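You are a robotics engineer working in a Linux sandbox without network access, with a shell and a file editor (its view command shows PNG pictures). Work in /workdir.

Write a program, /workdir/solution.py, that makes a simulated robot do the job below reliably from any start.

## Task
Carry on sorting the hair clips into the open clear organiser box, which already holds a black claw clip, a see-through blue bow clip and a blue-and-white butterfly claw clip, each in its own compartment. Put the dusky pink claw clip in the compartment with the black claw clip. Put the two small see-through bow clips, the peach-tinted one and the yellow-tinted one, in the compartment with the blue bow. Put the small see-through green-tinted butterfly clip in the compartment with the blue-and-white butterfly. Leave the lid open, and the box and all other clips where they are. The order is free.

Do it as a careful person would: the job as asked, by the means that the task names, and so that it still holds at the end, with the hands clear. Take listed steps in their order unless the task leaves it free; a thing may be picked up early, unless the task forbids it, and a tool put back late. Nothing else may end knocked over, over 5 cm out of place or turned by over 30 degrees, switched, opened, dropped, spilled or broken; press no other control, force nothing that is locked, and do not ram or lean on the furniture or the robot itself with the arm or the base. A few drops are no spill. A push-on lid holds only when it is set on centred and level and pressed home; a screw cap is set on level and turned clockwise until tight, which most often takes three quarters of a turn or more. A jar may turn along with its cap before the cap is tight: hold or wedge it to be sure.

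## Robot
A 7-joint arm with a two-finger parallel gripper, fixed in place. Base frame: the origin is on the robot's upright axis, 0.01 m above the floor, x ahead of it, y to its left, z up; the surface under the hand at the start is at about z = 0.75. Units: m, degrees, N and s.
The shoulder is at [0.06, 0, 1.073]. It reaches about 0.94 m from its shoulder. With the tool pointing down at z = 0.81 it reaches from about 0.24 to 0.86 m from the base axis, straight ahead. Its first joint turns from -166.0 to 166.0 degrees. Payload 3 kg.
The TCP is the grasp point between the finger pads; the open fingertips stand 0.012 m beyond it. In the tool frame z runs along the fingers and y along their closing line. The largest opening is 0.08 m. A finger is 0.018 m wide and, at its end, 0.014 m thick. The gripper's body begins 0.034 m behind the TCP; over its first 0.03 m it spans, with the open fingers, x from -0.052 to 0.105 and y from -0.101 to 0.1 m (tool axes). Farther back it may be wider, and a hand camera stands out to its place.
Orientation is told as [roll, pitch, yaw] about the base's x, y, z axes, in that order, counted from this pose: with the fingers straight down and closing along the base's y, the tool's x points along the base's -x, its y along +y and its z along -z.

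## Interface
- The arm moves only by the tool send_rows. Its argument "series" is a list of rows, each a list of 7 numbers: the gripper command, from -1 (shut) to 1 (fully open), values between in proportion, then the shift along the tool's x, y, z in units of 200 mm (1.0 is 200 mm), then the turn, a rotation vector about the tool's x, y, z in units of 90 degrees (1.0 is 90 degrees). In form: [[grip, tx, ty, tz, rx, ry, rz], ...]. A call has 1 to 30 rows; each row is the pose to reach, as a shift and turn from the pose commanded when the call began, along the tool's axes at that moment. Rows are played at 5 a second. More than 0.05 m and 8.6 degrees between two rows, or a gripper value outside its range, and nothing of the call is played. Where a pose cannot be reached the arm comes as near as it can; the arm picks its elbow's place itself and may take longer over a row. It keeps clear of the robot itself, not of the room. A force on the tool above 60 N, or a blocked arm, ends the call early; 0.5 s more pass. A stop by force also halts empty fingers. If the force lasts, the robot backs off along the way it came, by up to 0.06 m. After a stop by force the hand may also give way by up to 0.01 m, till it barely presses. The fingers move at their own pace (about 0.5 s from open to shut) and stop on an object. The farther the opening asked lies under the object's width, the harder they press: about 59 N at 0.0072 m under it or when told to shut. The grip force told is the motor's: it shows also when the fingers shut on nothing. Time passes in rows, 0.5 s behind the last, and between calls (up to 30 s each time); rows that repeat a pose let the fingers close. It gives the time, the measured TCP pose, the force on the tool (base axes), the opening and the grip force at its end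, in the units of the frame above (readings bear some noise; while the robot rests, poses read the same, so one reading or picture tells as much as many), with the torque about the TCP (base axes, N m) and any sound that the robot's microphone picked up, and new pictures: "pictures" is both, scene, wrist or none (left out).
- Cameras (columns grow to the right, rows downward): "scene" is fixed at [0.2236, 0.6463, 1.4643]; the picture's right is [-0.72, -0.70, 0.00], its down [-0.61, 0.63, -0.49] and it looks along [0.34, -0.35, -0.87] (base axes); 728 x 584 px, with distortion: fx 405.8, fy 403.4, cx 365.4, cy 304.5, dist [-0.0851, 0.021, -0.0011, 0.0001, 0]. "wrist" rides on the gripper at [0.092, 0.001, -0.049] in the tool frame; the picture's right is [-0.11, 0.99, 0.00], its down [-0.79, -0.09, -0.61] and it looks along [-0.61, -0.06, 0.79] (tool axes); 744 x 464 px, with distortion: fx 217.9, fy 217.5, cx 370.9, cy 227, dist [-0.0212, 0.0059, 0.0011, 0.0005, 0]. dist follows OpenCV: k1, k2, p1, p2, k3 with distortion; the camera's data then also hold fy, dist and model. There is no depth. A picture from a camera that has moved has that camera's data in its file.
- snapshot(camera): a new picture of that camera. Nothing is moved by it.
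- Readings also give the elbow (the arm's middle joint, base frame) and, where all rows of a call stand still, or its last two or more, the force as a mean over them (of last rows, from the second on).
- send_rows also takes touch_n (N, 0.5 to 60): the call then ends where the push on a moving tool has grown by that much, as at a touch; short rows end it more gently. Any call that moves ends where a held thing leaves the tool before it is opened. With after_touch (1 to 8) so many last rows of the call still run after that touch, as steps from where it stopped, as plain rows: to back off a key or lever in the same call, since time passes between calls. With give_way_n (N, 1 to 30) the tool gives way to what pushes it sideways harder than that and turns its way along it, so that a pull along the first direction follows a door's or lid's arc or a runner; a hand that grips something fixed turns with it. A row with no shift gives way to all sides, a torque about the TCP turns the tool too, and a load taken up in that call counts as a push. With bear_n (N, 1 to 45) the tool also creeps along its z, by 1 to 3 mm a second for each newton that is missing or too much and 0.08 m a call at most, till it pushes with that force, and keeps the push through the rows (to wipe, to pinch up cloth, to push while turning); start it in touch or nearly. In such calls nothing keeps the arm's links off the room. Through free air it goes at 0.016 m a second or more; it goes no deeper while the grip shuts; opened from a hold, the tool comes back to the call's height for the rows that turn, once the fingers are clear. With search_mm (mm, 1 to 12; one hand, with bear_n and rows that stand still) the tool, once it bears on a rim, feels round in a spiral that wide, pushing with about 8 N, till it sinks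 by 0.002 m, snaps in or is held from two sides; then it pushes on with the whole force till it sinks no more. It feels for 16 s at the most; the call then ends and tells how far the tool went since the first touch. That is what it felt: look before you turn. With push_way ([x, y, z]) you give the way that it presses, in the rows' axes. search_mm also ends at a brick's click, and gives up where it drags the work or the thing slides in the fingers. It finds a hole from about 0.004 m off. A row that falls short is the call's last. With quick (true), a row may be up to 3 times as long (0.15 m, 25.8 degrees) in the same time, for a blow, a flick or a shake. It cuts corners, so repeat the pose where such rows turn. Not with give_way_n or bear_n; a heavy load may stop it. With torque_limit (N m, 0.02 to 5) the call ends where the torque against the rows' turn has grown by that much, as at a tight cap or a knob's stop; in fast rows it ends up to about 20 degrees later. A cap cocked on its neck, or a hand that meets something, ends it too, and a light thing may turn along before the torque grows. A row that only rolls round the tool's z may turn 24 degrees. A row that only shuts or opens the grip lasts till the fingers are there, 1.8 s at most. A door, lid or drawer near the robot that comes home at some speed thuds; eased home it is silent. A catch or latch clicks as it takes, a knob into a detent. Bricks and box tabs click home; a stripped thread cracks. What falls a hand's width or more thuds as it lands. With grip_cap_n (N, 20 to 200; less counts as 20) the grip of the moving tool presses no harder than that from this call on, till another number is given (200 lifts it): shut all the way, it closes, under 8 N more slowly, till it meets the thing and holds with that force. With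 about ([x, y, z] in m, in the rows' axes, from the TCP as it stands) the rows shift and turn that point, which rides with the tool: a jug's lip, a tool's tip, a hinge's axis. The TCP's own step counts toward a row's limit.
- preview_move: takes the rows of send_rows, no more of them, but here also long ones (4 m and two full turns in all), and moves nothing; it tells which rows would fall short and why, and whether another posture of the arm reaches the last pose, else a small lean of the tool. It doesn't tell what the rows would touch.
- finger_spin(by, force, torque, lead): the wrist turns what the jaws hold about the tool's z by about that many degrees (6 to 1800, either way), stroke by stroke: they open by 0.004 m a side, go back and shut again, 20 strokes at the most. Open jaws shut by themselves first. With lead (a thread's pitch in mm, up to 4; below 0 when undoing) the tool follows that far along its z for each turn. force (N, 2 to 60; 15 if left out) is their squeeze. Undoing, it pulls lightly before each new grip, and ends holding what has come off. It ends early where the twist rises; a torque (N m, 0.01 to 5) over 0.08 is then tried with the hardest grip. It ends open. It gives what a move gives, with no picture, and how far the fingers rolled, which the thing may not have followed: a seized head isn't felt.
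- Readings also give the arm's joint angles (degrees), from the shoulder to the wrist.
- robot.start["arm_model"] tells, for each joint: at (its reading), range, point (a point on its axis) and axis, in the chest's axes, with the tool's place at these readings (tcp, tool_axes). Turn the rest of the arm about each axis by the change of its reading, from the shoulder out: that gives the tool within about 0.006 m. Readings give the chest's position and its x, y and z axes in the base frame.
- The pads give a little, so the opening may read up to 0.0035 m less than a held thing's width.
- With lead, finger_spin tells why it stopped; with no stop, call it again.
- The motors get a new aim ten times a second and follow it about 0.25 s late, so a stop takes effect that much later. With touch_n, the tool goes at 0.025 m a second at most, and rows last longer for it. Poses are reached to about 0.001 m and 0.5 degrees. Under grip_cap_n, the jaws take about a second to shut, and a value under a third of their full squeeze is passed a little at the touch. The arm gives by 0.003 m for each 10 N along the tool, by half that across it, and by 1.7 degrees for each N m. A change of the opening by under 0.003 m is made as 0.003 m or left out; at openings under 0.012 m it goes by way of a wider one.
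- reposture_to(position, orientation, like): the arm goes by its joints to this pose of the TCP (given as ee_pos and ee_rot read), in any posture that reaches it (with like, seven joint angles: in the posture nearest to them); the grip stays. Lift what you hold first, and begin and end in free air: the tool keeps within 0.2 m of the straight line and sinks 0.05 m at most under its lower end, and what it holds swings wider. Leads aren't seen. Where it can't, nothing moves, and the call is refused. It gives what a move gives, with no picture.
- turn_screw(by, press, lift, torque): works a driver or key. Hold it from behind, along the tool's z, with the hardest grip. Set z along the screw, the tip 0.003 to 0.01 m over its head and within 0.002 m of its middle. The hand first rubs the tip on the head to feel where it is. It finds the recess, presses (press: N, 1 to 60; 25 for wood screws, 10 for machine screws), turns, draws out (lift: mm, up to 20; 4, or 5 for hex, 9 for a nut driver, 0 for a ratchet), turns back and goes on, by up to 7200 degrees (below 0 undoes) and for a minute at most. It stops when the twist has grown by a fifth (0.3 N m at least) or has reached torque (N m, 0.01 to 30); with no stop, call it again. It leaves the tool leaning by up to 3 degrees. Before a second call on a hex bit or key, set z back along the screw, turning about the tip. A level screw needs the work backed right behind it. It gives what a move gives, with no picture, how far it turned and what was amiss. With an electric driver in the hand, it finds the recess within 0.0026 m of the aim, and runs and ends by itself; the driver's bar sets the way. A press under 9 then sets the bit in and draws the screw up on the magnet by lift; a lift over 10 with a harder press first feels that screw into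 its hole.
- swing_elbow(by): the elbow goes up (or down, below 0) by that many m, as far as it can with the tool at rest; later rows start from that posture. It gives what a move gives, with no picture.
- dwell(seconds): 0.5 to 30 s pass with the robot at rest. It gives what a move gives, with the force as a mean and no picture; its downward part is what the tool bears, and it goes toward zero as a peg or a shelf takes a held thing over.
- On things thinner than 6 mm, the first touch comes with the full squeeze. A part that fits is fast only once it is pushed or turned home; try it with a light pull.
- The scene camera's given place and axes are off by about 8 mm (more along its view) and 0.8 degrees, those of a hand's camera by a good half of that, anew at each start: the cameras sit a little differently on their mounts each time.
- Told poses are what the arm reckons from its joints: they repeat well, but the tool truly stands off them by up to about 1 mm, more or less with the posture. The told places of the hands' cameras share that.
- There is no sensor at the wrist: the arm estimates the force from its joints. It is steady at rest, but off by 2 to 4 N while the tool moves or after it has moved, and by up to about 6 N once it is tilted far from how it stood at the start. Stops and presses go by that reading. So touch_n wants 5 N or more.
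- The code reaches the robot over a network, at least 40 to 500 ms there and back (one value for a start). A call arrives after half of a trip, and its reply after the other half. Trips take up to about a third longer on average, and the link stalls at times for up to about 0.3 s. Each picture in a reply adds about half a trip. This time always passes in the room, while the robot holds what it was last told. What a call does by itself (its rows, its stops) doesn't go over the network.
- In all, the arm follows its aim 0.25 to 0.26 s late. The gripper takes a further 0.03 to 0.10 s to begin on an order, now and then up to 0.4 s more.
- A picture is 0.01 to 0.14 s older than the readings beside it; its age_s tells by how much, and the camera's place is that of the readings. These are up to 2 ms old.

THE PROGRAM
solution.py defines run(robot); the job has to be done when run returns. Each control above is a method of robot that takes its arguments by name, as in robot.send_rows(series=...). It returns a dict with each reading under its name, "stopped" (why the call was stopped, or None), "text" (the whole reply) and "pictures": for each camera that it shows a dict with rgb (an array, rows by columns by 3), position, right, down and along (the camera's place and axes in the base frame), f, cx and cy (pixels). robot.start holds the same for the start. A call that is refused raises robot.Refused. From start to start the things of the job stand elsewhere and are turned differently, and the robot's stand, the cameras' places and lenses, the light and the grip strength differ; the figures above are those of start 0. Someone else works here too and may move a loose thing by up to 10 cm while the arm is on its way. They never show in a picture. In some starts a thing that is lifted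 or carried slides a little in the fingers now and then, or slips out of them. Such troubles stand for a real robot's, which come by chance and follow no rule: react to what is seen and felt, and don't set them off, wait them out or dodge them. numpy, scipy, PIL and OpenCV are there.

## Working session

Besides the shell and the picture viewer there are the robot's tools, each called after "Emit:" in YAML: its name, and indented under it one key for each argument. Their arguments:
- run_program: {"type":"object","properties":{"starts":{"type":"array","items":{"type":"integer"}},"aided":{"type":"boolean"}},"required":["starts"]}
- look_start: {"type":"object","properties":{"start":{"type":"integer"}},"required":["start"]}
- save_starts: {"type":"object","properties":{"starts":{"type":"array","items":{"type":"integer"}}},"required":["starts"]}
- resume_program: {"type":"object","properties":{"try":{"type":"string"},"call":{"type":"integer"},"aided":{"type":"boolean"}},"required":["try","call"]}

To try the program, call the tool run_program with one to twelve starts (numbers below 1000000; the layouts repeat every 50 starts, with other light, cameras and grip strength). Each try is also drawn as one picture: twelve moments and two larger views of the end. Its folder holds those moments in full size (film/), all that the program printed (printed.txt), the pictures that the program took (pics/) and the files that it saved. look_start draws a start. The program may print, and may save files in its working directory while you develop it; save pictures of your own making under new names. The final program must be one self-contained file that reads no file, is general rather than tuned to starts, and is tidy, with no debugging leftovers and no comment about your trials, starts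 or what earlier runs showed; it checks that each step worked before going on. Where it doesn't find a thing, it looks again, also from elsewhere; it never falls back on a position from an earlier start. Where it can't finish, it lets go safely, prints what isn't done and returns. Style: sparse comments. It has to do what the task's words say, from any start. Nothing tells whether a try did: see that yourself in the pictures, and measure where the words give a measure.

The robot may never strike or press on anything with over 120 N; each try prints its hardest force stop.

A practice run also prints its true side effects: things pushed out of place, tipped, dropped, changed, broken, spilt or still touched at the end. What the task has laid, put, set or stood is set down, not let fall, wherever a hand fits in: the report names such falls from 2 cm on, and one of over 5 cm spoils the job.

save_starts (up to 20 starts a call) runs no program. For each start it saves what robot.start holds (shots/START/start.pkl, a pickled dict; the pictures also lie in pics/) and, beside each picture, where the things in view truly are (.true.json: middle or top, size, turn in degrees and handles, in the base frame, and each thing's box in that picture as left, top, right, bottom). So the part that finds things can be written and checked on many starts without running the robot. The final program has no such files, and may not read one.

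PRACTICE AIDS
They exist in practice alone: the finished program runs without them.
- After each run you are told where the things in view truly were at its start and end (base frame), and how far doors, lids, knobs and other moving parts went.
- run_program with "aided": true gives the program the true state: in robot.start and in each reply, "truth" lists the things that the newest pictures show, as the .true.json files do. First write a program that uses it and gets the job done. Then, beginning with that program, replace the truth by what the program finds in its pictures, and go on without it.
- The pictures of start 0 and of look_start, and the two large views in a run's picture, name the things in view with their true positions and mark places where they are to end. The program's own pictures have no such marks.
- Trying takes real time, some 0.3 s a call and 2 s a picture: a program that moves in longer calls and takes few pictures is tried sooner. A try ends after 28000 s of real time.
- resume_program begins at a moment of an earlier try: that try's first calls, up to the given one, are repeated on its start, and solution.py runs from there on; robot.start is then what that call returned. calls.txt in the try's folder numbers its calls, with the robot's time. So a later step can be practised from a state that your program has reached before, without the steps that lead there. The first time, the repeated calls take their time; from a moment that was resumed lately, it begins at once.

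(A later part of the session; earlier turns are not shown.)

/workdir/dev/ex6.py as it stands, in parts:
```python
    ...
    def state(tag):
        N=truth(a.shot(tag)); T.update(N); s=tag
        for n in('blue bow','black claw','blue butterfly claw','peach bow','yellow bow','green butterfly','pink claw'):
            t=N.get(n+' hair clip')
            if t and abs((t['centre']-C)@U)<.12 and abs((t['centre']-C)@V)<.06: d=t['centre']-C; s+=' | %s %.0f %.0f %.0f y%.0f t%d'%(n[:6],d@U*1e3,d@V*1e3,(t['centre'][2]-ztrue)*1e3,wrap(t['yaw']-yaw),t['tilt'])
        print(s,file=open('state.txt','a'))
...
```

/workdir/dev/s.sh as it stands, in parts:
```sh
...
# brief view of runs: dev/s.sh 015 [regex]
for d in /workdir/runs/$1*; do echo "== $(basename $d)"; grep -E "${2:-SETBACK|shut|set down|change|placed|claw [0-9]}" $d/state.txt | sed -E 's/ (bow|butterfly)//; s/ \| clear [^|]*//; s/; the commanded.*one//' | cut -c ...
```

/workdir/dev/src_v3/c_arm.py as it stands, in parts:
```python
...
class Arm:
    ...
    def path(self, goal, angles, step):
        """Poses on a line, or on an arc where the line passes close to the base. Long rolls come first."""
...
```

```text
truly, at the start (base frame, m): pink claw hair clip middle [0.737, 0.279, 0.769], turned -23.0 degrees; organiser box first compartment top [0.796, 0.189, 0.766], turned -91.0 degrees; peach bow hair clip middle [0.755, 0.39, 0.77], turned -45.0 degrees; organiser box third compartment top [0.794, 0.114, 0.766], turned -91.0 degrees; green butterfly hair clip middle [0.559, 0.187, 0.77], turned 64.0 degrees; organiser box fifth compartment top [0.792, 0.039, 0.766], turned -91.0 degrees; yellow bow hair clip middle [0.644, 0.181, 0.77], turned -130.0 degrees; cream spotted bow hair clip middle [0.572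, 0.05, 0.772], turned -3.0 degrees; pink bear hair clip middle [0.6, 0.08, 0.771], turned -92.0 degrees; long pale pink hair clip middle [0.619, 0.059, 0.769], turned -2.0 degrees; silver bow hair clip middle [0.597, -0.01, 0.77], turned -58.0 degrees; blue star hair clip middle [0.637, 0.085, 0.77], turned -102.0 degrees; lilac flower hair clip middle [0.648, 0.057, 0.776], turned 9.0 degrees; black flat hair clip jaw middle [0.651, 0.11, 0.773], turned to -0.0 degrees (shut 0.0, open 26.0); black flat hair clip middle [0.654, 0.102, 0.77], turned -52.0 degrees
truly, at the end (base frame, m): pink claw hair clip middle [0.787, 0.187, 0.772], turned -8.0 degrees; organiser box first compartment top [0.796, 0.189, 0.766], turned -91.0 degrees; peach bow hair clip middle [0.786, 0.106, 0.774], turned 10.0 degrees; organiser box third compartment top [0.794, 0.114, 0.766], turned -91.0 degrees; green butterfly hair clip middle [0.772, 0.043, 0.772], turned 28.0 degrees; organiser box fifth compartment top [0.792, 0.039, 0.766], turned -91.0 degrees; yellow bow hair clip middle [0.78, 0.121, 0.775], turned -177.0 degrees; pink claw hair clip jaw middle [0.787, 0.19, 0.786], turned to -0.0 degrees (shut 0.0, open 52.0); black claw hair clip jaw middle [0.822, 0.188, 0.78], turned to -0.0 degrees (shut 0.0, open 52.0); black claw hair clip middle [0.82, 0.189, 0.772], turned -93.0 degrees; blue bow hair clip middle [0.814, 0.115, 0.779], turned -99.0 degrees; clear organiser box middle [0.79, 0.095, 0.791], turned -91.0 degrees; yellow bow hair clip jaw middle [0.781, 0.116, 0.771], turned to -0.0 degrees (shut 0.0, open 24.0); yellow box handle middle [0.873, 0.093, 0.794], turned to 0.4 degrees (shut 0.0, open 90.0); organiser box lid middle [0.898, 0.093, 0.795], turned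 to 194.0 degrees (shut 0.0, open 194.0); blue butterfly claw hair clip jaw middle [0.807, 0.038, 0.79], turned to -0.0 degrees (shut 0.0, open 52.0)
truly, parts that move: black flat hair clip jaw turns from 0 (shut) to 26 (open) degrees: -0 at the start, -0 to -0 on the way, -0 at the end; frosted flat hair clip jaw turns from 0 (shut) to 26 (open) degrees: -0 at the start, -0 to -0 on the way, -0 at the end; pink claw hair clip jaw turns from 0 (shut) to 52 (open) degrees: -0 at the start, -0 to -0 on the way, -0 at the end; blue star hair clip jaw turns from 0 (shut) to 24 (open) degrees: -0 at the start, -0 to -0 on the way, -0 at the end; lilac flower hair clip jaw turns from 0 (shut) to 24 (open) degrees: -0 at the start, -0 to -0 on the way, -0 at the end; blue butterfly claw hair clip jaw turns from 0 (shut) to 52 (open) degrees: -0 at the start, -0 to -0 on the way, -0 at the end; yellow box handle turns from 0 (shut) to 90 (open) degrees: 0.3 at the start, 0.3 to 0.4 on the way, 0.4 at the end; organiser box lid turns from 0 (shut) to 194 (open) degrees: 194 at the start, 194 to 194 on the way, 194 at the end
Trying again: the fingers shut on nothing

start 207: the program ran to its end; ended at 337 s after 190 calls; force stops 0; side effects: clip green was dropped, not set down; green butterfly hair clip was let fall 6 cm into its place; picture: runs/026_start207/film.png
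truly, at the start (base frame, m): pink claw hair clip middle [0.622, 0.243, 0.774], turned -24.0 degrees; organiser box first compartment top [0.703, 0.153, 0.771], turned -65.0 degrees; peach bow hair clip middle [0.53, 0.243, 0.774], turned 23.0 degrees; organiser box third compartment top [0.735, 0.085, 0.771], turned -65.0 degrees; green butterfly hair clip middle [0.713, 0.458, 0.774], turned 156.0 degrees; organiser box fifth compartment top [0.766, 0.017, 0.771], turned -65.0 degrees; yellow bow hair clip middle [0.662, 0.365, 0.774], turned -15.0 degrees; cream spotted bow hair clip middle [0.52, -0.015, 0.777], turned 3.0 degrees; pink bear hair clip middle [0.545, 0.018, 0.776], turned -85.0 degrees; cream spotted bow hair clip jaw middle [0.517, -0.014, 0.77], turned to -0.0 degrees (shut 0.0, open 24.0); silver bow hair clip middle [0.509, -0.059, 0.775], turned -67.0 degrees; long pale pink hair clip middle [0.567, 0.0, 0.774], turned 4.0 degrees; lilac flower hair clip middle [0.596, 0.0, 0.781], turned 15.0 degrees; blue star hair clip middle [0.584, 0.027, 0.775], turned -96.0 degrees; blue star hair clip jaw middle [0.58, 0.027, 0.771], turned to -0.0 degrees (shut 0.0, open 24.0); black flat hair clip jaw middle [0.598, 0.058, 0.773], turned to -0.0 degrees (shut 0.0, open 26.0)
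truly, at the end (base frame, m): pink claw hair clip middle [0.696, 0.147, 0.777], turned 20.0 degrees; organiser box first compartment top [0.703, 0.153, 0.771], turned -65.0 degrees; peach bow hair clip middle [0.727, 0.076, 0.777], turned 27.0 degrees; organiser box third compartment top [0.734, 0.085, 0.771], turned -65.0 degrees; green butterfly hair clip middle [0.748, 0.008, 0.777], turned 165.0 degrees; organiser box fifth compartment top [0.766, 0.016, 0.771], turned -65.0 degrees; yellow bow hair clip middle [0.726, 0.083, 0.787], turned 50.0 degrees; pink claw hair clip jaw middle [0.694, 0.15, 0.791], turned to -0.0 degrees (shut 0.0, open 52.0); black claw hair clip jaw middle [0.727, 0.164, 0.785], turned to -0.0 degrees (shut 0.0, open 52.0); yellow bow hair clip jaw middle [0.727, 0.082, 0.793], turned to -0.0 degrees (shut 0.0, open 24.0); black claw hair clip middle [0.725, 0.163, 0.776], turned -68.0 degrees; blue bow hair clip middle [0.751, 0.094, 0.784], turned -72.0 degrees; clear organiser box middle [0.739, 0.066, 0.795], turned -65.0 degrees; yellow box handle middle [0.814, 0.101, 0.799], turned to 0.4 degrees (shut 0.0, open 90.0); organiser box lid middle [0.837, 0.111, 0.799], turned to 194.0 degrees (shut 0.0, open 194.0); blue butterfly claw hair clip jaw middle [0.78, 0.022, 0.794], turned to -0.0 degrees (shut 0.0, open 52.0)
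truly, parts that move: cream spotted bow hair clip jaw turns from 0 (shut) to 24 (open) degrees: -0 at the start, -0 to -0 on the way, -0 at the end; blue star hair clip jaw turns from 0 (shut) to 24 (open) degrees: -0 at the start, -0 to -0 on the way, -0 at the end; black flat hair clip jaw turns from 0 (shut) to 26 (open) degrees: -0 at the start, -0 to -0 on the way, -0 at the end; black claw hair clip jaw turns from 0 (shut) to 52 (open) degrees: -0 at the start, -0 to -0 on the way, -0 at the end; pink claw hair clip jaw turns from 0 (shut) to 52 (open) degrees: -0 at the start, -0 to -0 on the way, -0 at the end; yellow box handle turns from 0 (shut) to 90 (open) degrees: 0.3 at the start, 0.3 to 0.4 on the way, 0.4 at the end; blue butterfly claw hair clip jaw turns from 0 (shut) to 52 (open) degrees: -0 at the start, -0 to -0 on the way, -0 at the end; organiser box lid turns from 0 (shut) to 194 (open) degrees: 194 at the start, 194 to 194 on the way, 194 at the end
Trying again: the clip has slipped out

start 208: the program ran to its end; ended at 264 s after 157 calls; force stops 0; side effects: none; picture: runs/026_start208/film.png
truly, at the start (base frame, m): pink claw hair clip middle [0.683, 0.168, 0.76], turned -22.0 degrees; organiser box first compartment top [0.764, 0.059, 0.757], turned -88.0 degrees; peach bow hair clip middle [0.487, 0.12, 0.76], turned 167.0 degrees; organiser box third compartment top [0.766, -0.016, 0.757], turned -88.0 degrees; green butterfly hair clip middle [0.745, 0.164, 0.76], turned 61.0 degrees; yellow bow hair clip middle [0.663, 0.304, 0.76], turned 9.0 degrees; silver bow hair clip middle [0.512, -0.075, 0.761], turned -5.0 degrees; cream spotted bow hair clip middle [0.527, -0.056, 0.763], turned -10.0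 degrees; cream spotted bow hair clip jaw middle [0.524, -0.053, 0.756], turned to -0.0 degrees (shut 0.0, open 24.0); pink bear hair clip middle [0.557, -0.03, 0.762], turned -91.0 degrees; long pale pink hair clip middle [0.576, -0.05, 0.76], turned -1.0 degrees; blue star hair clip middle [0.594, -0.025, 0.761], turned -101.0 degrees; black flat hair clip jaw middle [0.606, -0.002, 0.764], turned to -0.0 degrees (shut 0.0, open 26.0); lilac flower hair clip middle [0.605, -0.052, 0.767], turned 10.0 degrees; black flat hair clip middle [0.61, -0.009, 0.761], turned -40.0 degrees; pink flat hair clip jaw middle [0.617, -0.127, 0.765], turned to -0.0 degrees (shut 0.0, open 26.0)
truly, at the end (base frame, m): pink claw hair clip middle [0.757, 0.056, 0.769], turned 1.0 degrees; organiser box first compartment top [0.764, 0.058, 0.757], turned -88.0 degrees; peach bow hair clip middle [0.759, -0.014, 0.763], turned -157.0 degrees; organiser box third compartment top [0.766, -0.017, 0.757], turned -88.0 degrees; green butterfly hair clip middle [0.749, -0.081, 0.764], turned 2.0 degrees; organiser box fifth compartment top [0.769, -0.092, 0.757], turned -88.0 degrees; yellow bow hair clip middle [0.756, -0.029, 0.77], turned -7.0 degrees; pink claw hair clip jaw middle [0.75, 0.06, 0.781], turned to -0.0 degrees (shut 0.0, open 52.0); black claw hair clip jaw middle [0.787, 0.059, 0.771], turned to -0.0 degrees (shut 0.0, open 52.0); black claw hair clip middle [0.785, 0.059, 0.762], turned -91.0 degrees; blue bow hair clip middle [0.785, -0.015, 0.769], turned -95.0 degrees; yellow bow hair clip jaw middle [0.757, -0.023, 0.771], turned to -0.0 degrees (shut 0.0, open 24.0); clear organiser box middle [0.764, -0.036, 0.781], turned -88.0 degrees; yellow box handle middle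 [0.847, -0.033, 0.785], turned to 0.4 degrees (shut 0.0, open 90.0); organiser box lid middle [0.871, -0.033, 0.785], turned to 194.0 degrees (shut 0.0, open 194.0); frosted flat hair clip jaw middle [0.664, -0.007, 0.759], turned to -0.0 degrees (shut 0.0, open 26.0)
truly, parts that move: cream spotted bow hair clip jaw turns from 0 (shut) to 24 (open) degrees: -0 at the start, -0 to -0 on the way, -0 at the end; black flat hair clip jaw turns from 0 (shut) to 26 (open) degrees: -0 at the start, -0 to -0 on the way, -0 at the end; pink flat hair clip jaw turns from 0 (shut) to 26 (open) degrees: -0 at the start, -0 to -0 on the way, -0 at the end; pink claw hair clip jaw turns from 0 (shut) to 52 (open) degrees: -0 at the start, -0 to -0 on the way, -0 at the end; black claw hair clip jaw turns from 0 (shut) to 52 (open) degrees: -0 at the start, -0 to -0 on the way, -0 at the end; frosted flat hair clip jaw turns from 0 (shut) to 26 (open) degrees: -0 at the start, -0 to -0 on the way, -0 at the end; blue butterfly claw hair clip jaw turns from 0 (shut) to 52 (open) degrees: -0 at the start, -0 to -0 on the way, -0 at the end; yellow box handle turns from 0 (shut) to 90 (open) degrees: 0.3 at the start, 0.3 to 0.4 on the way, 0.4 at the end
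Trying again: the fingers shut on nothing

start 209: the program ran to its end; ended at 507 s after 274 calls; force stops 0; side effects: green butterfly hair clip was let fall 3 cm into its place; picture: runs/026_start209/film.png
truly, at the start (base frame, m): pink claw hair clip middle [0.72, 0.354, 0.764], turned -18.0 degrees; organiser box first compartment top [0.799, 0.236, 0.76], turned -80.0 degrees; peach bow hair clip middle [0.763, 0.403, 0.764], turned 31.0 degrees; organiser box third compartment top [0.812, 0.162, 0.76], turned -80.0 degrees; green butterfly hair clip middle [0.657, 0.339, 0.764], turned -126.0 degrees; organiser box fifth compartment top [0.826, 0.088, 0.76], turned -80.0 degrees; yellow bow hair clip middle [0.574, 0.171, 0.764], turned 58.0 degrees; white plush rabbit middle [0.638, -0.052, 0.774]; silver bow hair clip middle [0.6, 0.061, 0.764], turned -79.0 degrees; cream spotted bow hair clip middle [0.582, 0.109, 0.766], turned 1.0 degrees; pink flat hair clip jaw middle [0.653, 0.039, 0.769], turned to -0.0 degrees (shut 0.0, open 26.0); pink flat hair clip middle [0.646, 0.038, 0.764], turned -171.0 degrees; blue flat hair clip middle [0.648, 0.027, 0.759], turned -149.0 degrees; blue flat hair clip jaw middle [0.654, 0.031, 0.763], turned to -0.0 degrees (shut 0.0, open 26.0); pink plush hair clip jaw middle [0.729, -0.033, 0.791], turned to -0.0 degrees (shut 0.0, open 24.0); long pale pink hair clip middle [0.628, 0.122, 0.764], turned 3.0 degrees
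truly, at the end (base frame, m): pink claw hair clip middle [0.788, 0.232, 0.767], turned 5.0 degrees; organiser box first compartment top [0.799, 0.236, 0.76], turned -80.0 degrees; peach bow hair clip middle [0.813, 0.158, 0.776], turned 10.0 degrees; organiser box third compartment top [0.813, 0.162, 0.76], turned -80.0 degrees; green butterfly hair clip middle [0.805, 0.089, 0.768], turned 30.0 degrees; organiser box fifth compartment top [0.826, 0.088, 0.76], turned -80.0 degrees; yellow bow hair clip middle [0.8, 0.161, 0.767], turned -13.0 degrees; clear organiser box middle [0.813, 0.143, 0.785], turned -80.0 degrees; blue bow hair clip middle [0.83, 0.167, 0.773], turned -87.0 degrees; blue butterfly claw hair clip jaw middle [0.841, 0.09, 0.784], turned to -0.0 degrees (shut 0.0, open 52.0); yellow box handle middle [0.894, 0.158, 0.789], turned to 0.4 degrees (shut 0.0, open 90.0); pink claw hair clip jaw middle [0.788, 0.235, 0.78], turned to -0.0 degrees (shut 0.0, open 52.0); black claw hair clip jaw middle [0.822, 0.24, 0.775], turned to -0.0 degrees (shut 0.0, open 52.0); organiser box lid middle [0.918, 0.163, 0.789], turned to 194.0 degrees (shut 0.0, open 194.0); blue butterfly claw hair clip middle [0.841, 0.09, 0.77], turned -99.0 degrees; black claw hair clip middle [0.82, 0.24, 0.766], turned -82.0 degrees
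truly, parts that move: pink flat hair clip jaw turns from 0 (shut) to 26 (open) degrees: -0 at the start, -0 to -0 on the way, -0 at the end; blue flat hair clip jaw turns from 0 (shut) to 26 (open) degrees: -0 at the start, -0 to -0 on the way, -0 at the end; pink plush hair clip jaw turns from 0 (shut) to 24 (open) degrees: -0 at the start, -0 to -0 on the way, -0 at the end; black flat hair clip jaw turns from 0 (shut) to 26 (open) degrees: -0 at the start, -0 to -0 on the way, -0 at the end; blue star hair clip jaw turns from 0 (shut) to 24 (open) degrees: -0 at the start, -0 to -0 on the way, -0 at the end; frosted flat hair clip jaw turns from 0 (shut) to 26 (open) degrees: -0 at the start, -0 to -0 on the way, -0 at the end; blue butterfly claw hair clip jaw turns from 0 (shut) to 52 (open) degrees: -0 at the start, -0 to -0 on the way, -0 at the end; yellow box handle turns from 0 (shut) to 90 (open) degrees: 0.3 at the start, 0.3 to 0.4 on the way, 0.4 at the end
Trying again: the fingers shut on nothing

start 210: the program ran to its end; ended at 338 s after 187 calls; force stops 0; side effects: none; picture: runs/026_start210/film.png
truly, at the start (base frame, m): pink claw hair clip middle [0.659, 0.388, 0.764], turned -21.0 degrees; organiser box first compartment top [0.734, 0.274, 0.761], turned -82.0 degrees; peach bow hair clip middle [0.556, 0.377, 0.765], turned 114.0 degrees; organiser box third compartment top [0.745, 0.2, 0.761], turned -82.0 degrees; green butterfly hair clip middle [0.576, 0.557, 0.765], turned 37.0 degrees; organiser box fifth compartment top [0.756, 0.126, 0.761], turned -82.0 degrees; yellow bow hair clip middle [0.487, 0.436, 0.765], turned -61.0 degrees; silver bow hair clip middle [0.474, 0.113, 0.765], turned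 -40.0 degrees; cream spotted bow hair clip middle [0.525, 0.156, 0.767], turned -3.0 degrees; pink bear hair clip middle [0.552, 0.187, 0.766], turned -90.0 degrees; long pale pink hair clip middle [0.572, 0.167, 0.764], turned 0.0 degrees; pink flat hair clip jaw middle [0.594, 0.088, 0.77], turned to -0.0 degrees (shut 0.0, open 26.0); pink flat hair clip middle [0.587, 0.088, 0.764], turned -179.0 degrees; white plush rabbit middle [0.572, -0.007, 0.775]; blue flat hair clip middle [0.587, 0.077, 0.759], turned -157.0 degrees; blue flat hair clip jaw middle [0.594, 0.08, 0.764], turned to -0.0 degrees (shut 0.0, open 26.0)
truly, at the end (base frame, m): pink claw hair clip middle [0.725, 0.272, 0.767], turned 10.0 degrees; organiser box first compartment top [0.733, 0.274, 0.761], turned -81.0 degrees; peach bow hair clip middle [0.738, 0.198, 0.768], turned -132.0 degrees; organiser box third compartment top [0.744, 0.2, 0.761], turned -81.0 degrees; green butterfly hair clip middle [0.73, 0.124, 0.766], turned 148.0 degrees; organiser box fifth compartment top [0.755, 0.126, 0.761], turned -81.0 degrees; yellow bow hair clip middle [0.721, 0.203, 0.772], turned 9.0 degrees; pink claw hair clip jaw middle [0.723, 0.274, 0.781], turned to -0.0 degrees (shut 0.0, open 52.0); black claw hair clip jaw middle [0.759, 0.278, 0.775], turned to -0.0 degrees (shut 0.0, open 52.0); black claw hair clip middle [0.757, 0.278, 0.767], turned -82.0 degrees; blue bow hair clip middle [0.764, 0.205, 0.774], turned -90.0 degrees; clear organiser box middle [0.744, 0.181, 0.786], turned -81.0 degrees; yellow box handle middle [0.826, 0.193, 0.789], turned to 0.4 degrees (shut 0.0, open 90.0); organiser box lid middle [0.85, 0.197, 0.79], turned to 194.0 degrees (shut 0.0, open 194.0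); blue butterfly claw hair clip jaw middle [0.77, 0.128, 0.785], turned to -0.0 degrees (shut 0.0, open 52.0); frosted flat hair clip jaw middle [0.639, 0.179, 0.764], turned to -0.0 degrees (shut 0.0, open 26.0)
truly, parts that move: pink flat hair clip jaw turns from 0 (shut) to 26 (open) degrees: -0 at the start, -0 to -0 on the way, -0 at the end; blue flat hair clip jaw turns from 0 (shut) to 26 (open) degrees: -0 at the start, -0 to -0 on the way, -0 at the end; frosted flat hair clip jaw turns from 0 (shut) to 26 (open) degrees: -0 at the start, -0 to -0 on the way, -0 at the end; blue butterfly claw hair clip jaw turns from 0 (shut) to 52 (open) degrees: -0 at the start, -0 to -0 on the way, -0 at the end; black flat hair clip jaw turns from 0 (shut) to 26 (open) degrees: -0 at the start, -0 to -0 on the way, -0 at the end; yellow box handle turns from 0 (shut) to 90 (open) degrees: 0.3 at the start, 0.3 to 0.4 on the way, 0.4 at the end; organiser box lid turns from 0 (shut) to 194 (open) degrees: 194 at the start, 194 to 194 on the way, 194 at the end; black claw hair clip jaw turns from 0 (shut) to 52 (open) degrees: -0 at the start, -0 to -0 on the way, -0 at the end
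Trying again: the fingers shut on nothing

start 211: the program ran to its end; ended at 421 s after 218 calls; force stops 0; side effects: clip blue tipped; green butterfly hair clip was let fall 3 cm into its place; picture: runs/026_start211/film.png
truly, at the start (base frame, m): pink claw hair clip middle [0.631, 0.452, 0.768], turned -12.0 degrees; organiser box first compartment top [0.761, 0.321, 0.765], turned -98.0 degrees; peach bow hair clip middle [0.575, 0.354, 0.769], turned -94.0 degrees; organiser box third compartment top [0.75, 0.246, 0.765], turned -98.0 degrees; green butterfly hair clip middle [0.629, 0.34, 0.769], turned 147.0 degrees; organiser box fifth compartment top [0.74, 0.172, 0.765], turned -98.0 degrees; yellow bow hair clip middle [0.477, 0.325, 0.769], turned 63.0 degrees; white plush rabbit middle [0.573, 0.033, 0.779]; cotton bud tub lid middle [0.676, -0.302, 0.847], turned -153.0 degrees; pink plush hair clip jaw middle [0.664, 0.051, 0.796], turned to -0.0 degrees (shut 0.0, open 24.0); pink plush hair clip middle [0.668, 0.052, 0.792], turned 4.0 degrees; pink plush middle [0.671, 0.062, 0.775]; silver bow hair clip middle [0.496, 0.124, 0.769], turned -78.0 degrees; cotton bud tub middle [0.676, -0.302, 0.806], turned -153.0 degrees; green mouse mat middle [0.738, -0.104, 0.763], turned -91.0 degrees; red sweet tin lid middle [0.776, -0.289, 0.851], turned -143.0 degrees
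truly, at the end (base frame, m): pink claw hair clip middle [0.752, 0.32, 0.771], turned -15.0 degrees; organiser box first compartment top [0.761, 0.321, 0.765], turned -98.0 degrees; peach bow hair clip middle [0.736, 0.242, 0.771], turned 177.0 degrees; organiser box third compartment top [0.75, 0.247, 0.765], turned -98.0 degrees; green butterfly hair clip middle [0.71, 0.175, 0.771], turned -144.0 degrees; organiser box fifth compartment top [0.739, 0.173, 0.765], turned -98.0 degrees; yellow bow hair clip middle [0.738, 0.256, 0.773], turned -6.0 degrees; pink claw hair clip jaw middle [0.752, 0.323, 0.785], turned to -0.0 degrees (shut 0.0, open 52.0); black claw hair clip jaw middle [0.788, 0.317, 0.779], turned to -0.0 degrees (shut 0.0, open 52.0); black claw hair clip middle [0.786, 0.318, 0.77], turned -99.0 degrees; blue bow hair clip middle [0.777, 0.245, 0.777], turned -122.0 degrees; clear organiser box middle [0.744, 0.229, 0.79], turned -98.0 degrees; blue bow hair clip jaw middle [0.776, 0.247, 0.772], turned to -0.0 degrees (shut 0.0, open 24.0); yellow bow hair clip jaw middle [0.737, 0.253, 0.768], turned to -0.0 degrees (shut 0.0, open 24.0); yellow box handle middle [0.826, 0.217, 0.793], turned to 0.4 degrees (shut 0.0, open 90.0); organiser box lid middle [0.851, 0.214, 0.794], turned to 194.0 degrees (shut 0.0, open 194.0)
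truly, parts that move: pink plush hair clip jaw turns from 0 (shut) to 24 (open) degrees: -0 at the start, -0 to -0 on the way, -0 at the end; blue butterfly claw hair clip jaw turns from 0 (shut) to 52 (open) degrees: -0 at the start, -0 to -0 on the way, -0 at the end; frosted flat hair clip jaw turns from 0 (shut) to 26 (open) degrees: -0 at the start, -0 to -0 on the way, -0 at the end; pink flat hair clip jaw turns from 0 (shut) to 26 (open) degrees: -0 at the start, -0 to -0 on the way, -0 at the end; yellow box handle turns from 0 (shut) to 90 (open) degrees: 0.3 at the start, 0.3 to 0.4 on the way, 0.4 at the end; organiser box lid turns from 0 (shut) to 194 (open) degrees: 194 at the start, 194 to 194 on the way, 194 at the end; black claw hair clip jaw turns from 0 (shut) to 52 (open) degrees: -0 at the start, -0 to -0 on the way, -0 at the end; organiser box latch turns from 0 (shut) to 100 (open) degrees: 70 at the start, 70 to 70 on the way, 70 at the end
Trying again: the fingers shut on nothing
```

```bash
cd /workdir; for s in 207 211; do echo == $s; grep -E "SETBACK|shut|set down|change|placed|lowered|refit" runs/026_start$s/state.txt | sed -E 's/ (bow|butterfly)//; s/stopped in row ([0-9]+): the force.*commanded po/F\1/' | cut -c1-220; done
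```

```text
== 207
  62 p14 shut peach 0.0289 0.0279 | inhand [1. 1. 7.] y-1 t0
  69 p16 refit [0.0002 -0.0002 0.0000] 0.0413 0.8
  76 p16 lowered peach [0.0008 -0.0016 0.0202] 0.0289 None | inhand [0. 1. 6.] y-1 t0 | clear 1 -3 27 y-0 t0 | blue  -19 18 11 y-3 t0 | peach -18 -3 26 y89 t0
  90 p18 refit [-0.0002 0.0001 -0.0002] -0.01415 0.8
  90 p18 placed peach | clear 1 -3 27 y-0 t0 | blue  -19 18 11 y-3 t1 | peach -16 -9 9 y83 t0
  90 p19 change 0.7011
 112 p21 shut green 0.0308 0.0299 | inhand [0. 0. 6.] y0 t0
 124 p23 refit [0.0015 0.0009 0.0022] -0.7474 0.625
 130 p23 lowered green [-0.0006 -0.0122 0.0374] 0.0293 None | inhand [ 0. -0.  5.] y14 t15 | clear 0 -4 27 y0 t0 | blue  -20 18 11 y-3 t1 | green 56 -12 44 y-76 t15
 140 p25 refit [-0.0003 -0.0041 0.0018] 3.267 0.7333
 148 p25 lowered [0.0566 -0.0688 0.0495] None | inhand [  1. -27. -17.] y-30 t118 | clear 0 -1 27 y-3 t0 | green 57 -42 67 y60 t118
 156 p26 placed 0 | clear 0 -1 27 y-3 t0 | green 55 -20 9 y-133 t0
 159 p28 refit [0.0022 0.0028 0.0024] -4.304 0.5882
 159 p28 placed green | clear -1 -1 27 y-2 t0 | blue  -19 22 16 y-9 t27 | green 55 -20 9 y-132 t0
 159 p29 change 0.6991
 204 p37 shut yellow 0.0312 0.0309 | inhand [ 0. -0.  7.] y0 t0
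 211 p38 SETBACK the clip has slipped out [-0.1257 -0.1104 0.0510]
 253 p46 shut yellow 0.0312 0.0309 | inhand [-1. -1.  9.] y-1 t171
 261 p48 refit [-0.0008 0.0027 -0.0002] -1.955 0.8261
 267 p48 lowered yellow [-0.0005 -0.0051 0.0292] 0.0312 None | inhand [-1.  0.  8.] y-2 t171 | clear 0 -4 27 y-0 t0 | blue  -19 18 16 y-7 t27 | yello -20 -6 33 y88 t171
 281 p50 refit [0.0003 -0.0004 -0.0002] 0.04235 0.8333
 281 p50 placed yellow | clear 0 -4 27 y-0 t0 | blue  -19 19 16 y-7 t27 | yello -21 -8 19 y115 t173
 281 p51 change 0.9431
 303 p55 shut pink claw 0.0355 0.03729 | inhand [ 2. -1. 26.] y-6 t104
 312 p57 refit [-0.0002 0.0006 -0.0002] -0.02894 0.95
 319 p57 lowered pink claw [0.0002 -0.0074 0.0345] 0.0355 None | inhand [ 2. -1. 26.] y-8 t108 | clear 0 -4 27 y-0 t0 | blue  -20 18 16 y-7 t27 | pink  -91 -7 20 y82 t108
 334 p59 refit [-0.0002 0.0002 -0.0005] -0.03548 0.95
 334 p59 placed pink claw | clear 0 -5 27 y0 t0 | blue  -20 18 16 y-7 t27 | pink  -91 -9 9 y85 t104
 334 p60 change 0.8728
== 211
  68 p14 shut yellow 0 0.0309 | inhand [-67. -14.   5.] y-8 t0
  68 p15 SETBACK the fingers shut on nothing [-0.0575 -0.2821 0.0127]
  90 p17 shut peach 0.0287 0.0279 | inhand [-1. -1.  5.] y-1 t0
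  97 p19 refit [-0.0002 -0.0000 -0.0002] -0.03566 0.9167
 105 p19 lowered peach [-0.0004 -0.0016 0.0190] 0.0287 None | inhand [-1. -0.  6.] y-1 t0 | clear -1 -3 28 y0 t0 | blue  -21 18 11 y-3 t0 | peach -20 -2 25 y-91 t0
 120 p21 refit [0.0001 -0.0001 0.0000] 0.0269 0.9167
 120 p21 placed peach | clear -1 -3 28 y0 t0 | blue  -21 18 11 y-3 t0 | peach -23 -10 10 y-84 t0
 120 p22 change 0.7954
 156 p28 shut green 0.0204 0.02017 | inhand [0. 0. 6.] y0 t0
 164 p30 refit [-0.0017 0.0011 -0.0020] -0.202 0.8
 170 p30 lowered green [-0.0000 -0.0125 0.0387] 0.0204 None | inhand [-1.  0.  6.] y0 t0 | clear -0 -3 28 y1 t0 | blue  -20 17 11 y-2 t0 | green 55 -13 44 y1 t0
 183 p32 refit [0.0022 0.0016 0.0019] -0.5299 0.7778
 183 p32 placed green | clear -1 -3 28 y1 t0 | blue  -21 17 11 y-2 t1 | green 58 -30 9 y-45 t41
 183 p33 change 0.8281
 326 p63 shut yellow 0.0313 0.0309 | inhand [-0. -1.  5.] y1 t0
 333 p65 refit [-0.0004 -0.0006 0.0003] 0.1748 0.9583
 340 p65 lowered yellow [-0.0001 -0.0063 0.0287] 0.0313 None | inhand [-0.  0.  5.] y2 t0 | clear -1 -3 28 y1 t0 | blue  -21 18 11 y-2 t1 | yello -19 -7 35 y92 t0
 355 p67 refit [0.0000 -0.0001 0.0002] 0.1071 0.9565
 355 p67 placed yellow | clear -0 -4 28 y0 t0 | blue  -21 18 11 y-3 t1 | yello -27 -14 11 y92 t44
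 355 p68 change 0.9553
 387 p74 shut pink claw 0.0355 0.03601 | inhand [ 1.  0. 26.] y-8 t104
 393 p76 refit [0.0001 0.0000 -0.0001] -0.06901 0.9
 401 p76 lowered pink claw [-0.0008 -0.0075 0.0335] 0.0355 None | inhand [ 1. -0. 26.] y-8 t104 | clear -2 -3 28 y0 t0 | blue  -21 18 12 y-3 t8 | pink  -94 -7 19 y81 t104
 417 p78 refit [-0.0006 -0.0003 0.0001] 0.1001 0.95
 417 p78 placed pink claw | clear -1 -3 28 y0 t0 | blue  -21 27 15 y-24 t41 | pink  -92 -9 9 y83 t104
 417 p79 change 0.8728
```

```bash
cd /workdir && for s in 200 201 204; do echo == $s; grep -E "SETBACK|shut|set down|change|placed|lowered" runs/026_start$s/state.txt | sed -E 's/ (bow|butterfly)//; s/stopped in row ([0-9]+): the force.*commanded po/F\1/; s/ \| clear [^|]*//' | cut -c1-200; done
```

```text
== 200
  78 p18 shut peach 0.0304 0.02999 | inhand [-4. -2.  7.] y40 t0
  85 p19 set down [-0.0864 -0.0774 0.0109] 0.0304 None
 114 p21 shut peach 0.0288 0.0279 | inhand [-0. -1.  6.] y0 t0
 117 p22 SETBACK the clip has slipped out [-0.2990 -0.1099 0.0498]
 142 p26 shut peach 0.0288 0.0279 | inhand [-1. -0.  6.] y-1 t0
 157 p28 lowered peach [-0.0003 -0.0016 0.0201] 0.0288 None | inhand [-1. -1.  6.] y-1 t0| blue  -19 19 10 y-3 t0 | peach -21 -1 26 y-91 t0
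 170 p30 placed peach| blue  -19 19 15 y-5 t31 | peach -22 -7 9 y-82 t0
 170 p31 change 0.8045
 200 p35 shut yellow 0.0314 0.03116 | inhand [-1. -2. 11.] y10 t0
 208 p36 set down [-0.0432 -0.1257 0.0100] 0.0314 None
 235 p38 shut yellow 0.0314 0.0309 | inhand [-1. -1.  6.] y-1 t0
 249 p40 lowered yellow [-0.0005 -0.0051 0.0284] 0.031 None | inhand [-0. -0.  6.] y-9 t3| blue  -19 19 15 y-5 t31 | yello -20 -5 34 y-99 t3
 262 p42 placed yellow| blue  -19 19 15 y-6 t28 | yello -19 -6 20 y-95 t1
 262 p43 change 0.7334
 320 p55 shut green 0.031 0.0299 | inhand [ 1. -1.  6.] y-1 t0
 333 p57 lowered green [-0.0003 -0.0125 0.0380] 0.031 None | inhand [ 2. -1.  6.] y-0 t0| blue  -19 20 15 y-6 t28 | green 57 -12 44 y-90 t0
 346 p59 placed green| blue  -19 20 15 y-6 t28 | green 57 -23 9 y-115 t0
 346 p60 change 0.753
 368 p64 shut pink claw 0.0358 0.0371 | inhand [ 2. -2. 27.] y-5 t104
 382 p66 lowered pink claw [0.0001 -0.0069 0.0337] 0.0358 None | inhand [ 3. -1. 26.] y-5 t104| blue  -19 20 15 y-6 t28 | pink  -91 -6 19 y85 t104
 396 p68 placed pink claw| blue  -19 20 15 y-7 t27 | pink  -92 -8 8 y89 t104
 396 p69 change 0.8256
== 201
  71 p16 shut peach 0.0287 0.0279 | inhand [0. 0. 6.] y1 t0
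  85 p18 lowered peach [0.0006 -0.0019 0.0203] 0.0287 None | inhand [1. 0. 6.] y1 t0| blue  -18 18 10 y-2 t0 | peach -17 -2 26 y91 t0
 100 p20 placed peach| blue  -19 18 15 y-5 t31 | peach -22 -4 10 y82 t44
 100 p21 change 0.8076
 125 p23 shut yellow 0 0.0309 | inhand [-55.  17.   7.] y0 t0
 125 p24 SETBACK the fingers shut on nothing [-0.3150 -0.1951 0.0125]
 161 p30 shut green 0.031 0.0299 | inhand [ 1. -1.  6.] y0 t0
 174 p32 lowered green [0.0001 -0.0117 0.0374] 0.031 None | inhand [ 2. -0.  6.] y-0 t0| blue  -19 18 15 y-5 t31 | green 58 -11 43 y-90 t0
 189 p34 placed green| blue  -19 18 15 y-5 t31 | green 56 -20 9 y-124 t0
 189 p35 change 0.6917
 214 p37 shut yellow 0.0313 0.0309 | inhand [1. 1. 7.] y0 t0
 228 p39 lowered yellow [-0.0003 -0.0051 0.0296] 0.0313 None | inhand [ 1. -0.  7.] y-0 t1| blue  -19 18 15 y-5 t31 | yello -18 -5 35 y-90 t1
 244 p41 placed yellow| blue  -19 18 15 y-6 t29 | yello -18 -6 20 y-94 t4
 244 p42 change 0.8801
 266 p46 shut pink claw 0.0354 0.03602 | inhand [ 1. -1. 27.] y-8 t104
 280 p48 lowered pink claw [0.0005 -0.0071 0.0589] 0.0357 F4s | inhand [-2. -2. 27.] y-8 t91| blue  -19 18 15 y-6 t29 | pink  -95 -5 44 y83 t91
 287 p49 lowered pink claw [0.0026 -0.0075 0.0595] 0.0354 F5s | inhand [ 0. -2. 26.] y-8 t100| blue  -19 18 15 y-6 t29 | pink  -91 -6 46 y82 t100
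 294 p50 lowered pink claw [-0.0027 -0.0072 0.0602] 0.0354 F3s | inhand [ 0. -1. 26.] y-8 t99| blue  -20 18 15 y-6 t29 | pink  -96 -6 46 y82 t99
 301 p51 lowered pink claw [0.0043 -0.0075 0.0694] 0.0354 F4s | inhand [ 0. -1. 25.] y-8 t100| blue  -20 18 15 y-6 t29 | pink  -89 -6 56 y82 t100
 308 p52 lowered pink claw [-0.0074 -0.0075 0.0689] 0.0354 F5s | inhand [-1. -2. 27.] y-8 t86| blue  -20 18 15 y-5 t29 | pink  -102 -6 54 y83 t86
 309 p53 SETBACK the clip does not go in [-0.0992 -0.0074 0.0934]
 317 p53 set down [0.0005 0.0001 0.0015] 0.0354 None
 346 p57 shut pink claw 0.0354 0.03545 | inhand [ 3. -1. 27.] y-7 t104
 359 p59 lowered pink claw [0.0005 -0.0075 0.0340] 0.0354 None | inhand [ 2. -1. 27.] y-8 t104| blue  -19 18 15 y-5 t29 | pink  -91 -6 19 y82 t104
 376 p61 placed pink claw| blue  -19 18 15 y-5 t29 | pink  -91 -7 8 y82 t104
 376 p62 change 0.8446
== 204
  85 p16 shut peach 0.0289 0.0279 | inhand [-1.  1.  6.] y2 t0
 105 p18 lowered peach [-0.0003 -0.0019 0.0199] 0.0285 None | inhand [-1.  1.  6.] y12 t2| blue  -19 18 11 y-3 t0 | peach -20 -3 26 y-78 t2
 121 p20 placed peach| blue  -19 19 11 y-3 t1 | peach -21 -8 10 y-64 t0
 121 p21 change 0.8511
 148 p23 shut yellow 0.0312 0.0309 | inhand [ 1. -0.  6.] y1 t0
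 164 p25 lowered yellow [0.0003 -0.0044 0.0484] 0.03 F4s | inhand [-8.  0.  7.] y8 t0| blue  -21 19 16 y-5 t31 | yello -26 -5 53 y-82 t0
 172 p26 lowered yellow [0.0031 -0.0056 0.0290] 0.03 None | inhand [-8.  1.  7.] y8 t0| blue  -21 19 16 y-5 t31 | yello -23 -6 34 y-82 t0
 189 p28 placed yellow| blue  -20 19 16 y-9 t27 | yello -24 -10 21 y-93 t5
 189 p29 change 0.7916
 305 p49 shut green 0.0211 0.02018 | inhand [-3. -1.  7.] y-2 t0
 314 p50 set down [-0.0713 -0.0071 0.0018] 0.0211 None
 345 p52 shut green 0.0308 0.0299 | inhand [-0. -0.  6.] y-1 t0
 362 p54 lowered green [-0.0002 -0.0127 0.0376] 0.0308 None | inhand [-0.  0.  6.] y-1 t1| blue  -21 18 16 y-8 t27 | green 56 -13 44 y89 t1
 380 p56 placed green| blue  -21 17 16 y-8 t27 | green 63 -27 11 y80 t48
 380 p57 change 0.6357
 407 p61 shut pink claw 0.0359 0.03681 | inhand [ 1. -1. 27.] y-3 t104
 414 p62 SETBACK the clip has slipped out [-0.1719 -0.1104 0.0709]
 440 p66 shut pink claw 0.0347 0.03653 | inhand [-1. -0. 28.] y-12 t103
 462 p68 lowered pink claw [-0.0001 -0.0083 0.0341] 0 None | inhand [ 0.  0. 37.] y-9 t104| blue  -22 19 16 y-9 t27 | pink  -93 -9 9 y80 t104
 476 p70 placed pink claw| blue  -20 18 16 y-8 t27 | pink  -91 -10 9 y81 t104
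 476 p71 change 0.8709
```

```bash
cd /workdir && cat > dev/t41.py <<'EOF'
import glob,re,os,sys
for d in sorted(glob.glob('/workdir/runs/0*_start*')):
    if int(os.path.basename(d)[:3])<int(sys.argv[1]) or not os.path.exists(d+'/state.txt'): continue
    out=[];last=0
    for line in open(d+'/state.txt'):
        m=re.search(r'(lowered|placed) (\w+).*\| blue +(\S+) (\S+) (\S+) y(\S+) t(\d+)',line)
        if m:
            t=int(m[7]); tag=m[2][0] if m[1]=='lowered' else m[2][0].upper()
            if m[2]=='pink': tag='c' if m[1]=='lowered' else 'C'
            out.append(tag+('(%d)'%t if abs(t-last)>1 else '')); last=t if abs(t-last)>1 else last
    print(os.path.basename(d).replace('_start','/'),''.join(out),end=' | ')
EOF
python3 dev/t41.py 13
```

```text
013/12 gGpPyYc(12)C(27) | 013/13 pPgGcC(27) | 013/3 gGpPy(3)Y(27)cC | 014/53  | 014/60  | 014/62  | 015/0 pPyYgG(16) | 015/13 pPgGc | 015/22 y(3)Y(28)pPgggGc | 015/60 yYpPgG(20)c(27) | 015/62 yYgGc(16) | 016/0 pPyYgGc(2)C(31) | 016/13 yYgG(17)c(27)CpP | 016/22 pPyYgG(12)c(31)C(27) | 016/60 pPyY(14)g(27)GcC | 016/62 pP(10)y(29)YgGcC(27) | 017/101 pPgG | 017/104 pPy(2)Y(27)gGcC | 017/107 pPy(32)Y | 017/114 yY(27)gGcC | 017/115 pPyYgG(31)cC | 017/117 pPyYgGc(10)C(31) | 017/118 pPy(31)Y(27)gGcC | 017/121 pPyYy(27)Y | 017/124 pPyYgGc(27)C | 017/125 pPyYgGc(17)C(28) | 017/128 pPyYgGcC(41) | 017/129 pPyYgGcC(31) | 021/104 pPg(27)GcCpPyY | 021/117 pPp(31)P(29)yYgGcC | 021/129 pPg(30)GyYc(27)C | 022/104 p0(27)PyYgGcC | 022/124 p0(27)PyYgGcC | 022/129 p0(31)PgG(27)yYcC | 023/101 pPyY(27)gGcC | 023/107 yYpPc(7)C(27) | 023/114 pPyYgG(27)cC | 023/118 pP(31)yY(27)gGcC | 023/121 pPgGyY(27)cC | 023/125 pPgGyYcC(28) | 023/128 pPyY(28)gGcC | 023/52 pPgGyYc(3)C(30) | 023/55 pP(31)gG(27)y00YcC | 023/58 pPgGy(9)0(27)YcC | 023/59  |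 023/61 pPgGyY(27)cC | 024/107 pPgG(27)yYcC | 024/128 pPgGyYcC(40) | 024/163 pPy0(31)YgGcC | 024/53 pPgGyYcC(27) | 024/56 pPyYgG(31)cC | 024/59 pPgGyY(31)cC(28) | 024/66 pPgGyY(27)cC | 024/69 pPgGyYcC(27) | 024/70 yYpPgG(27)cC | 024/73 pPyYgGcC(32) | 024/76 pPyY(27)gGcC | 024/77 pPgGyYcC(27) | 025/101 pPgGyY(27)cC | 025/107 pP(27)gGyYcC | 025/114 pP(2)gG(27)yYcC | 025/118 pPyY(27)gGcC | 025/128 pPyY(31)gGcC(27) | 025/163 pPyY(30)gGcC(28) | 025/55 pPgG(28)yYcC | 025/58 pPgG(27)yYcC | 026/200 pP(31)yY(28)gGcC | 026/201 pP(31)gGyY(29)ccccccC | 026/202 pP(31)gGyY(28)ccC | 026/203 pPyY(30)gGcC(28) | 026/204 pPy(31)yY(27)gGcC | 026/205 pPgG(31)yY(28)cC | 026/206 pPgGyY(27)cC | 026/207 pPgG(27)yYcC | 026/208 pP(30)gGyY(27)cC | 026/209 yYgG(27)cCpP | 026/210 pPyYgG(27)cC | 026/211 pPgGyYc(8)C(41) | 
```

```bash
cd /workdir && cat dev/t30.py; python3 dev/t30.py $(ls -d runs/025_* runs/026_*) | cut -c1-160 | head -100
```

```text
import glob,re,sys
for d in sorted(glob.glob('/workdir/runs/01[3567]_*')+glob.glob('/workdir/runs/01[89]_*')+glob.glob('/workdir/runs/02*')):
    if len(sys.argv)>1 and not any(a in d for a in sys.argv[1:]): continue
    try: L=open(d+'/moves.txt').read().splitlines()
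    except: continue
    out=[];hold=None;pw=.08
    for l in L:
        m=re.match(r'([\d.]+) (\d+) \[(.*?)\] ([\d.e-]+) ',l); t,n,w=float(m[1]),int(m[2]),float(m[4])
        if hold is None:
            if n==6 and .008<w<.04 and w<pw-.002 and pw<.06: hold=[w];k=0;s='%.1f'%(w*1e3)
        else:
            k+=1
            if 'left the tool' in l: out.append(s+' X%d'%k); hold=None
            elif w>pw+.002: out.append(s+' ok%d'%k); hold=None
            elif abs(w-pw)>.00025: s+=' >%.1f@%d'%(w*1e3,k)
        pw=w
    print(d[14:].replace('_start',':'),' | '.join(out))
025:101 28.6 >28.3@4 ok7 | 30.8 >30.5@5 ok7 | 31.1 ok7 | 35.6 ok7
025:107 28.8 ok7 | 30.9 >30.6@5 >29.4@7 ok8 | 31.2 >31.8@1 >31.2@2 >30.9@5 ok8 | 35.7 ok8
025:114 23.9 ok4 | 28.8 ok7 | 31.0 >30.6@2 ok7 | 31.3 ok7 | 35.6 ok7
025:118 28.8 ok7 | 31.4 >31.1@1 >30.5@2 ok7 | 31.1 ok4 | 30.8 >29.7@3 >29.4@5 ok8 | 35.3 ok8
025:128 28.9 ok7 | 31.5 ok8 | 30.9 ok7 | 35.6 ok7
025:163 28.9 ok4 | 28.6 >27.6@2 ok7 | 23.9 ok4 | 31.2 ok7 | 30.9 ok7 | 35.6 ok8
025:55 28.8 ok7 | 30.9 ok7 | 29.8 ok4 | 31.4 ok8 | 35.7 ok8
025:58 28.8 >28.3@6 ok7 | 31.0 ok8 | 31.2 ok8 | 35.5 ok8
026:200 30.4 ok4 | 28.8 X2 | 28.8 ok8 | 31.4 ok4 | 31.4 >31.0@3 ok8 | 31.0 ok7 | 35.8 ok8
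026:201 28.7 ok7 | 31.0 ok7 | 31.3 ok7 | 35.4 >35.7@7 >35.4@10 ok28 | 35.4 ok7
026:202 28.9 ok7 | 30.8 ok7 | 31.2 ok7 | 34.6 ok13
026:203 24.0 >22.7@4 ok7 | 31.2 ok7 | 31.0 >30.5@1 ok7 | 35.7 >36.5@1 >35.7@2 ok8
026:204 28.9 >28.5@5 ok8 | 31.2 >32.0@1 >30.4@2 >30.0@7 ok11 | 21.1 ok4 | 30.8 ok8 | 35.9 >35.5@2 X3 | 34.7 >19.9@7 >0.0@8 ok9
026:205 28.8 >28.3@2 ok7 | 30.9 ok7 | 31.0 ok4 | 31.4 ok8 | 35.5 ok8
026:206 28.7 ok8 | 30.7 ok7 | 31.9 ok4 | 31.3 ok7 | 35.4 ok8
026:207 28.9 ok7 | 30.8 >29.3@3 ok8 | 29.3 ok1 | 29.3 ok3 | 31.2 X3 | 31.2 ok7 | 35.5 ok8
026:208 28.8 ok7 | 20.7 ok8 | 31.2 ok8 | 35.9 ok8
026:209 24.0 ok4 | 31.3 ok7 | 30.8 ok7 | 35.6 ok8 | 28.9 ok8
026:210 28.6 ok7 | 31.1 ok7 | 30.8 ok7 | 35.6 ok8
026:211 28.7 ok7 | 20.4 ok7 | 31.3 ok7 | 35.5 ok7
```

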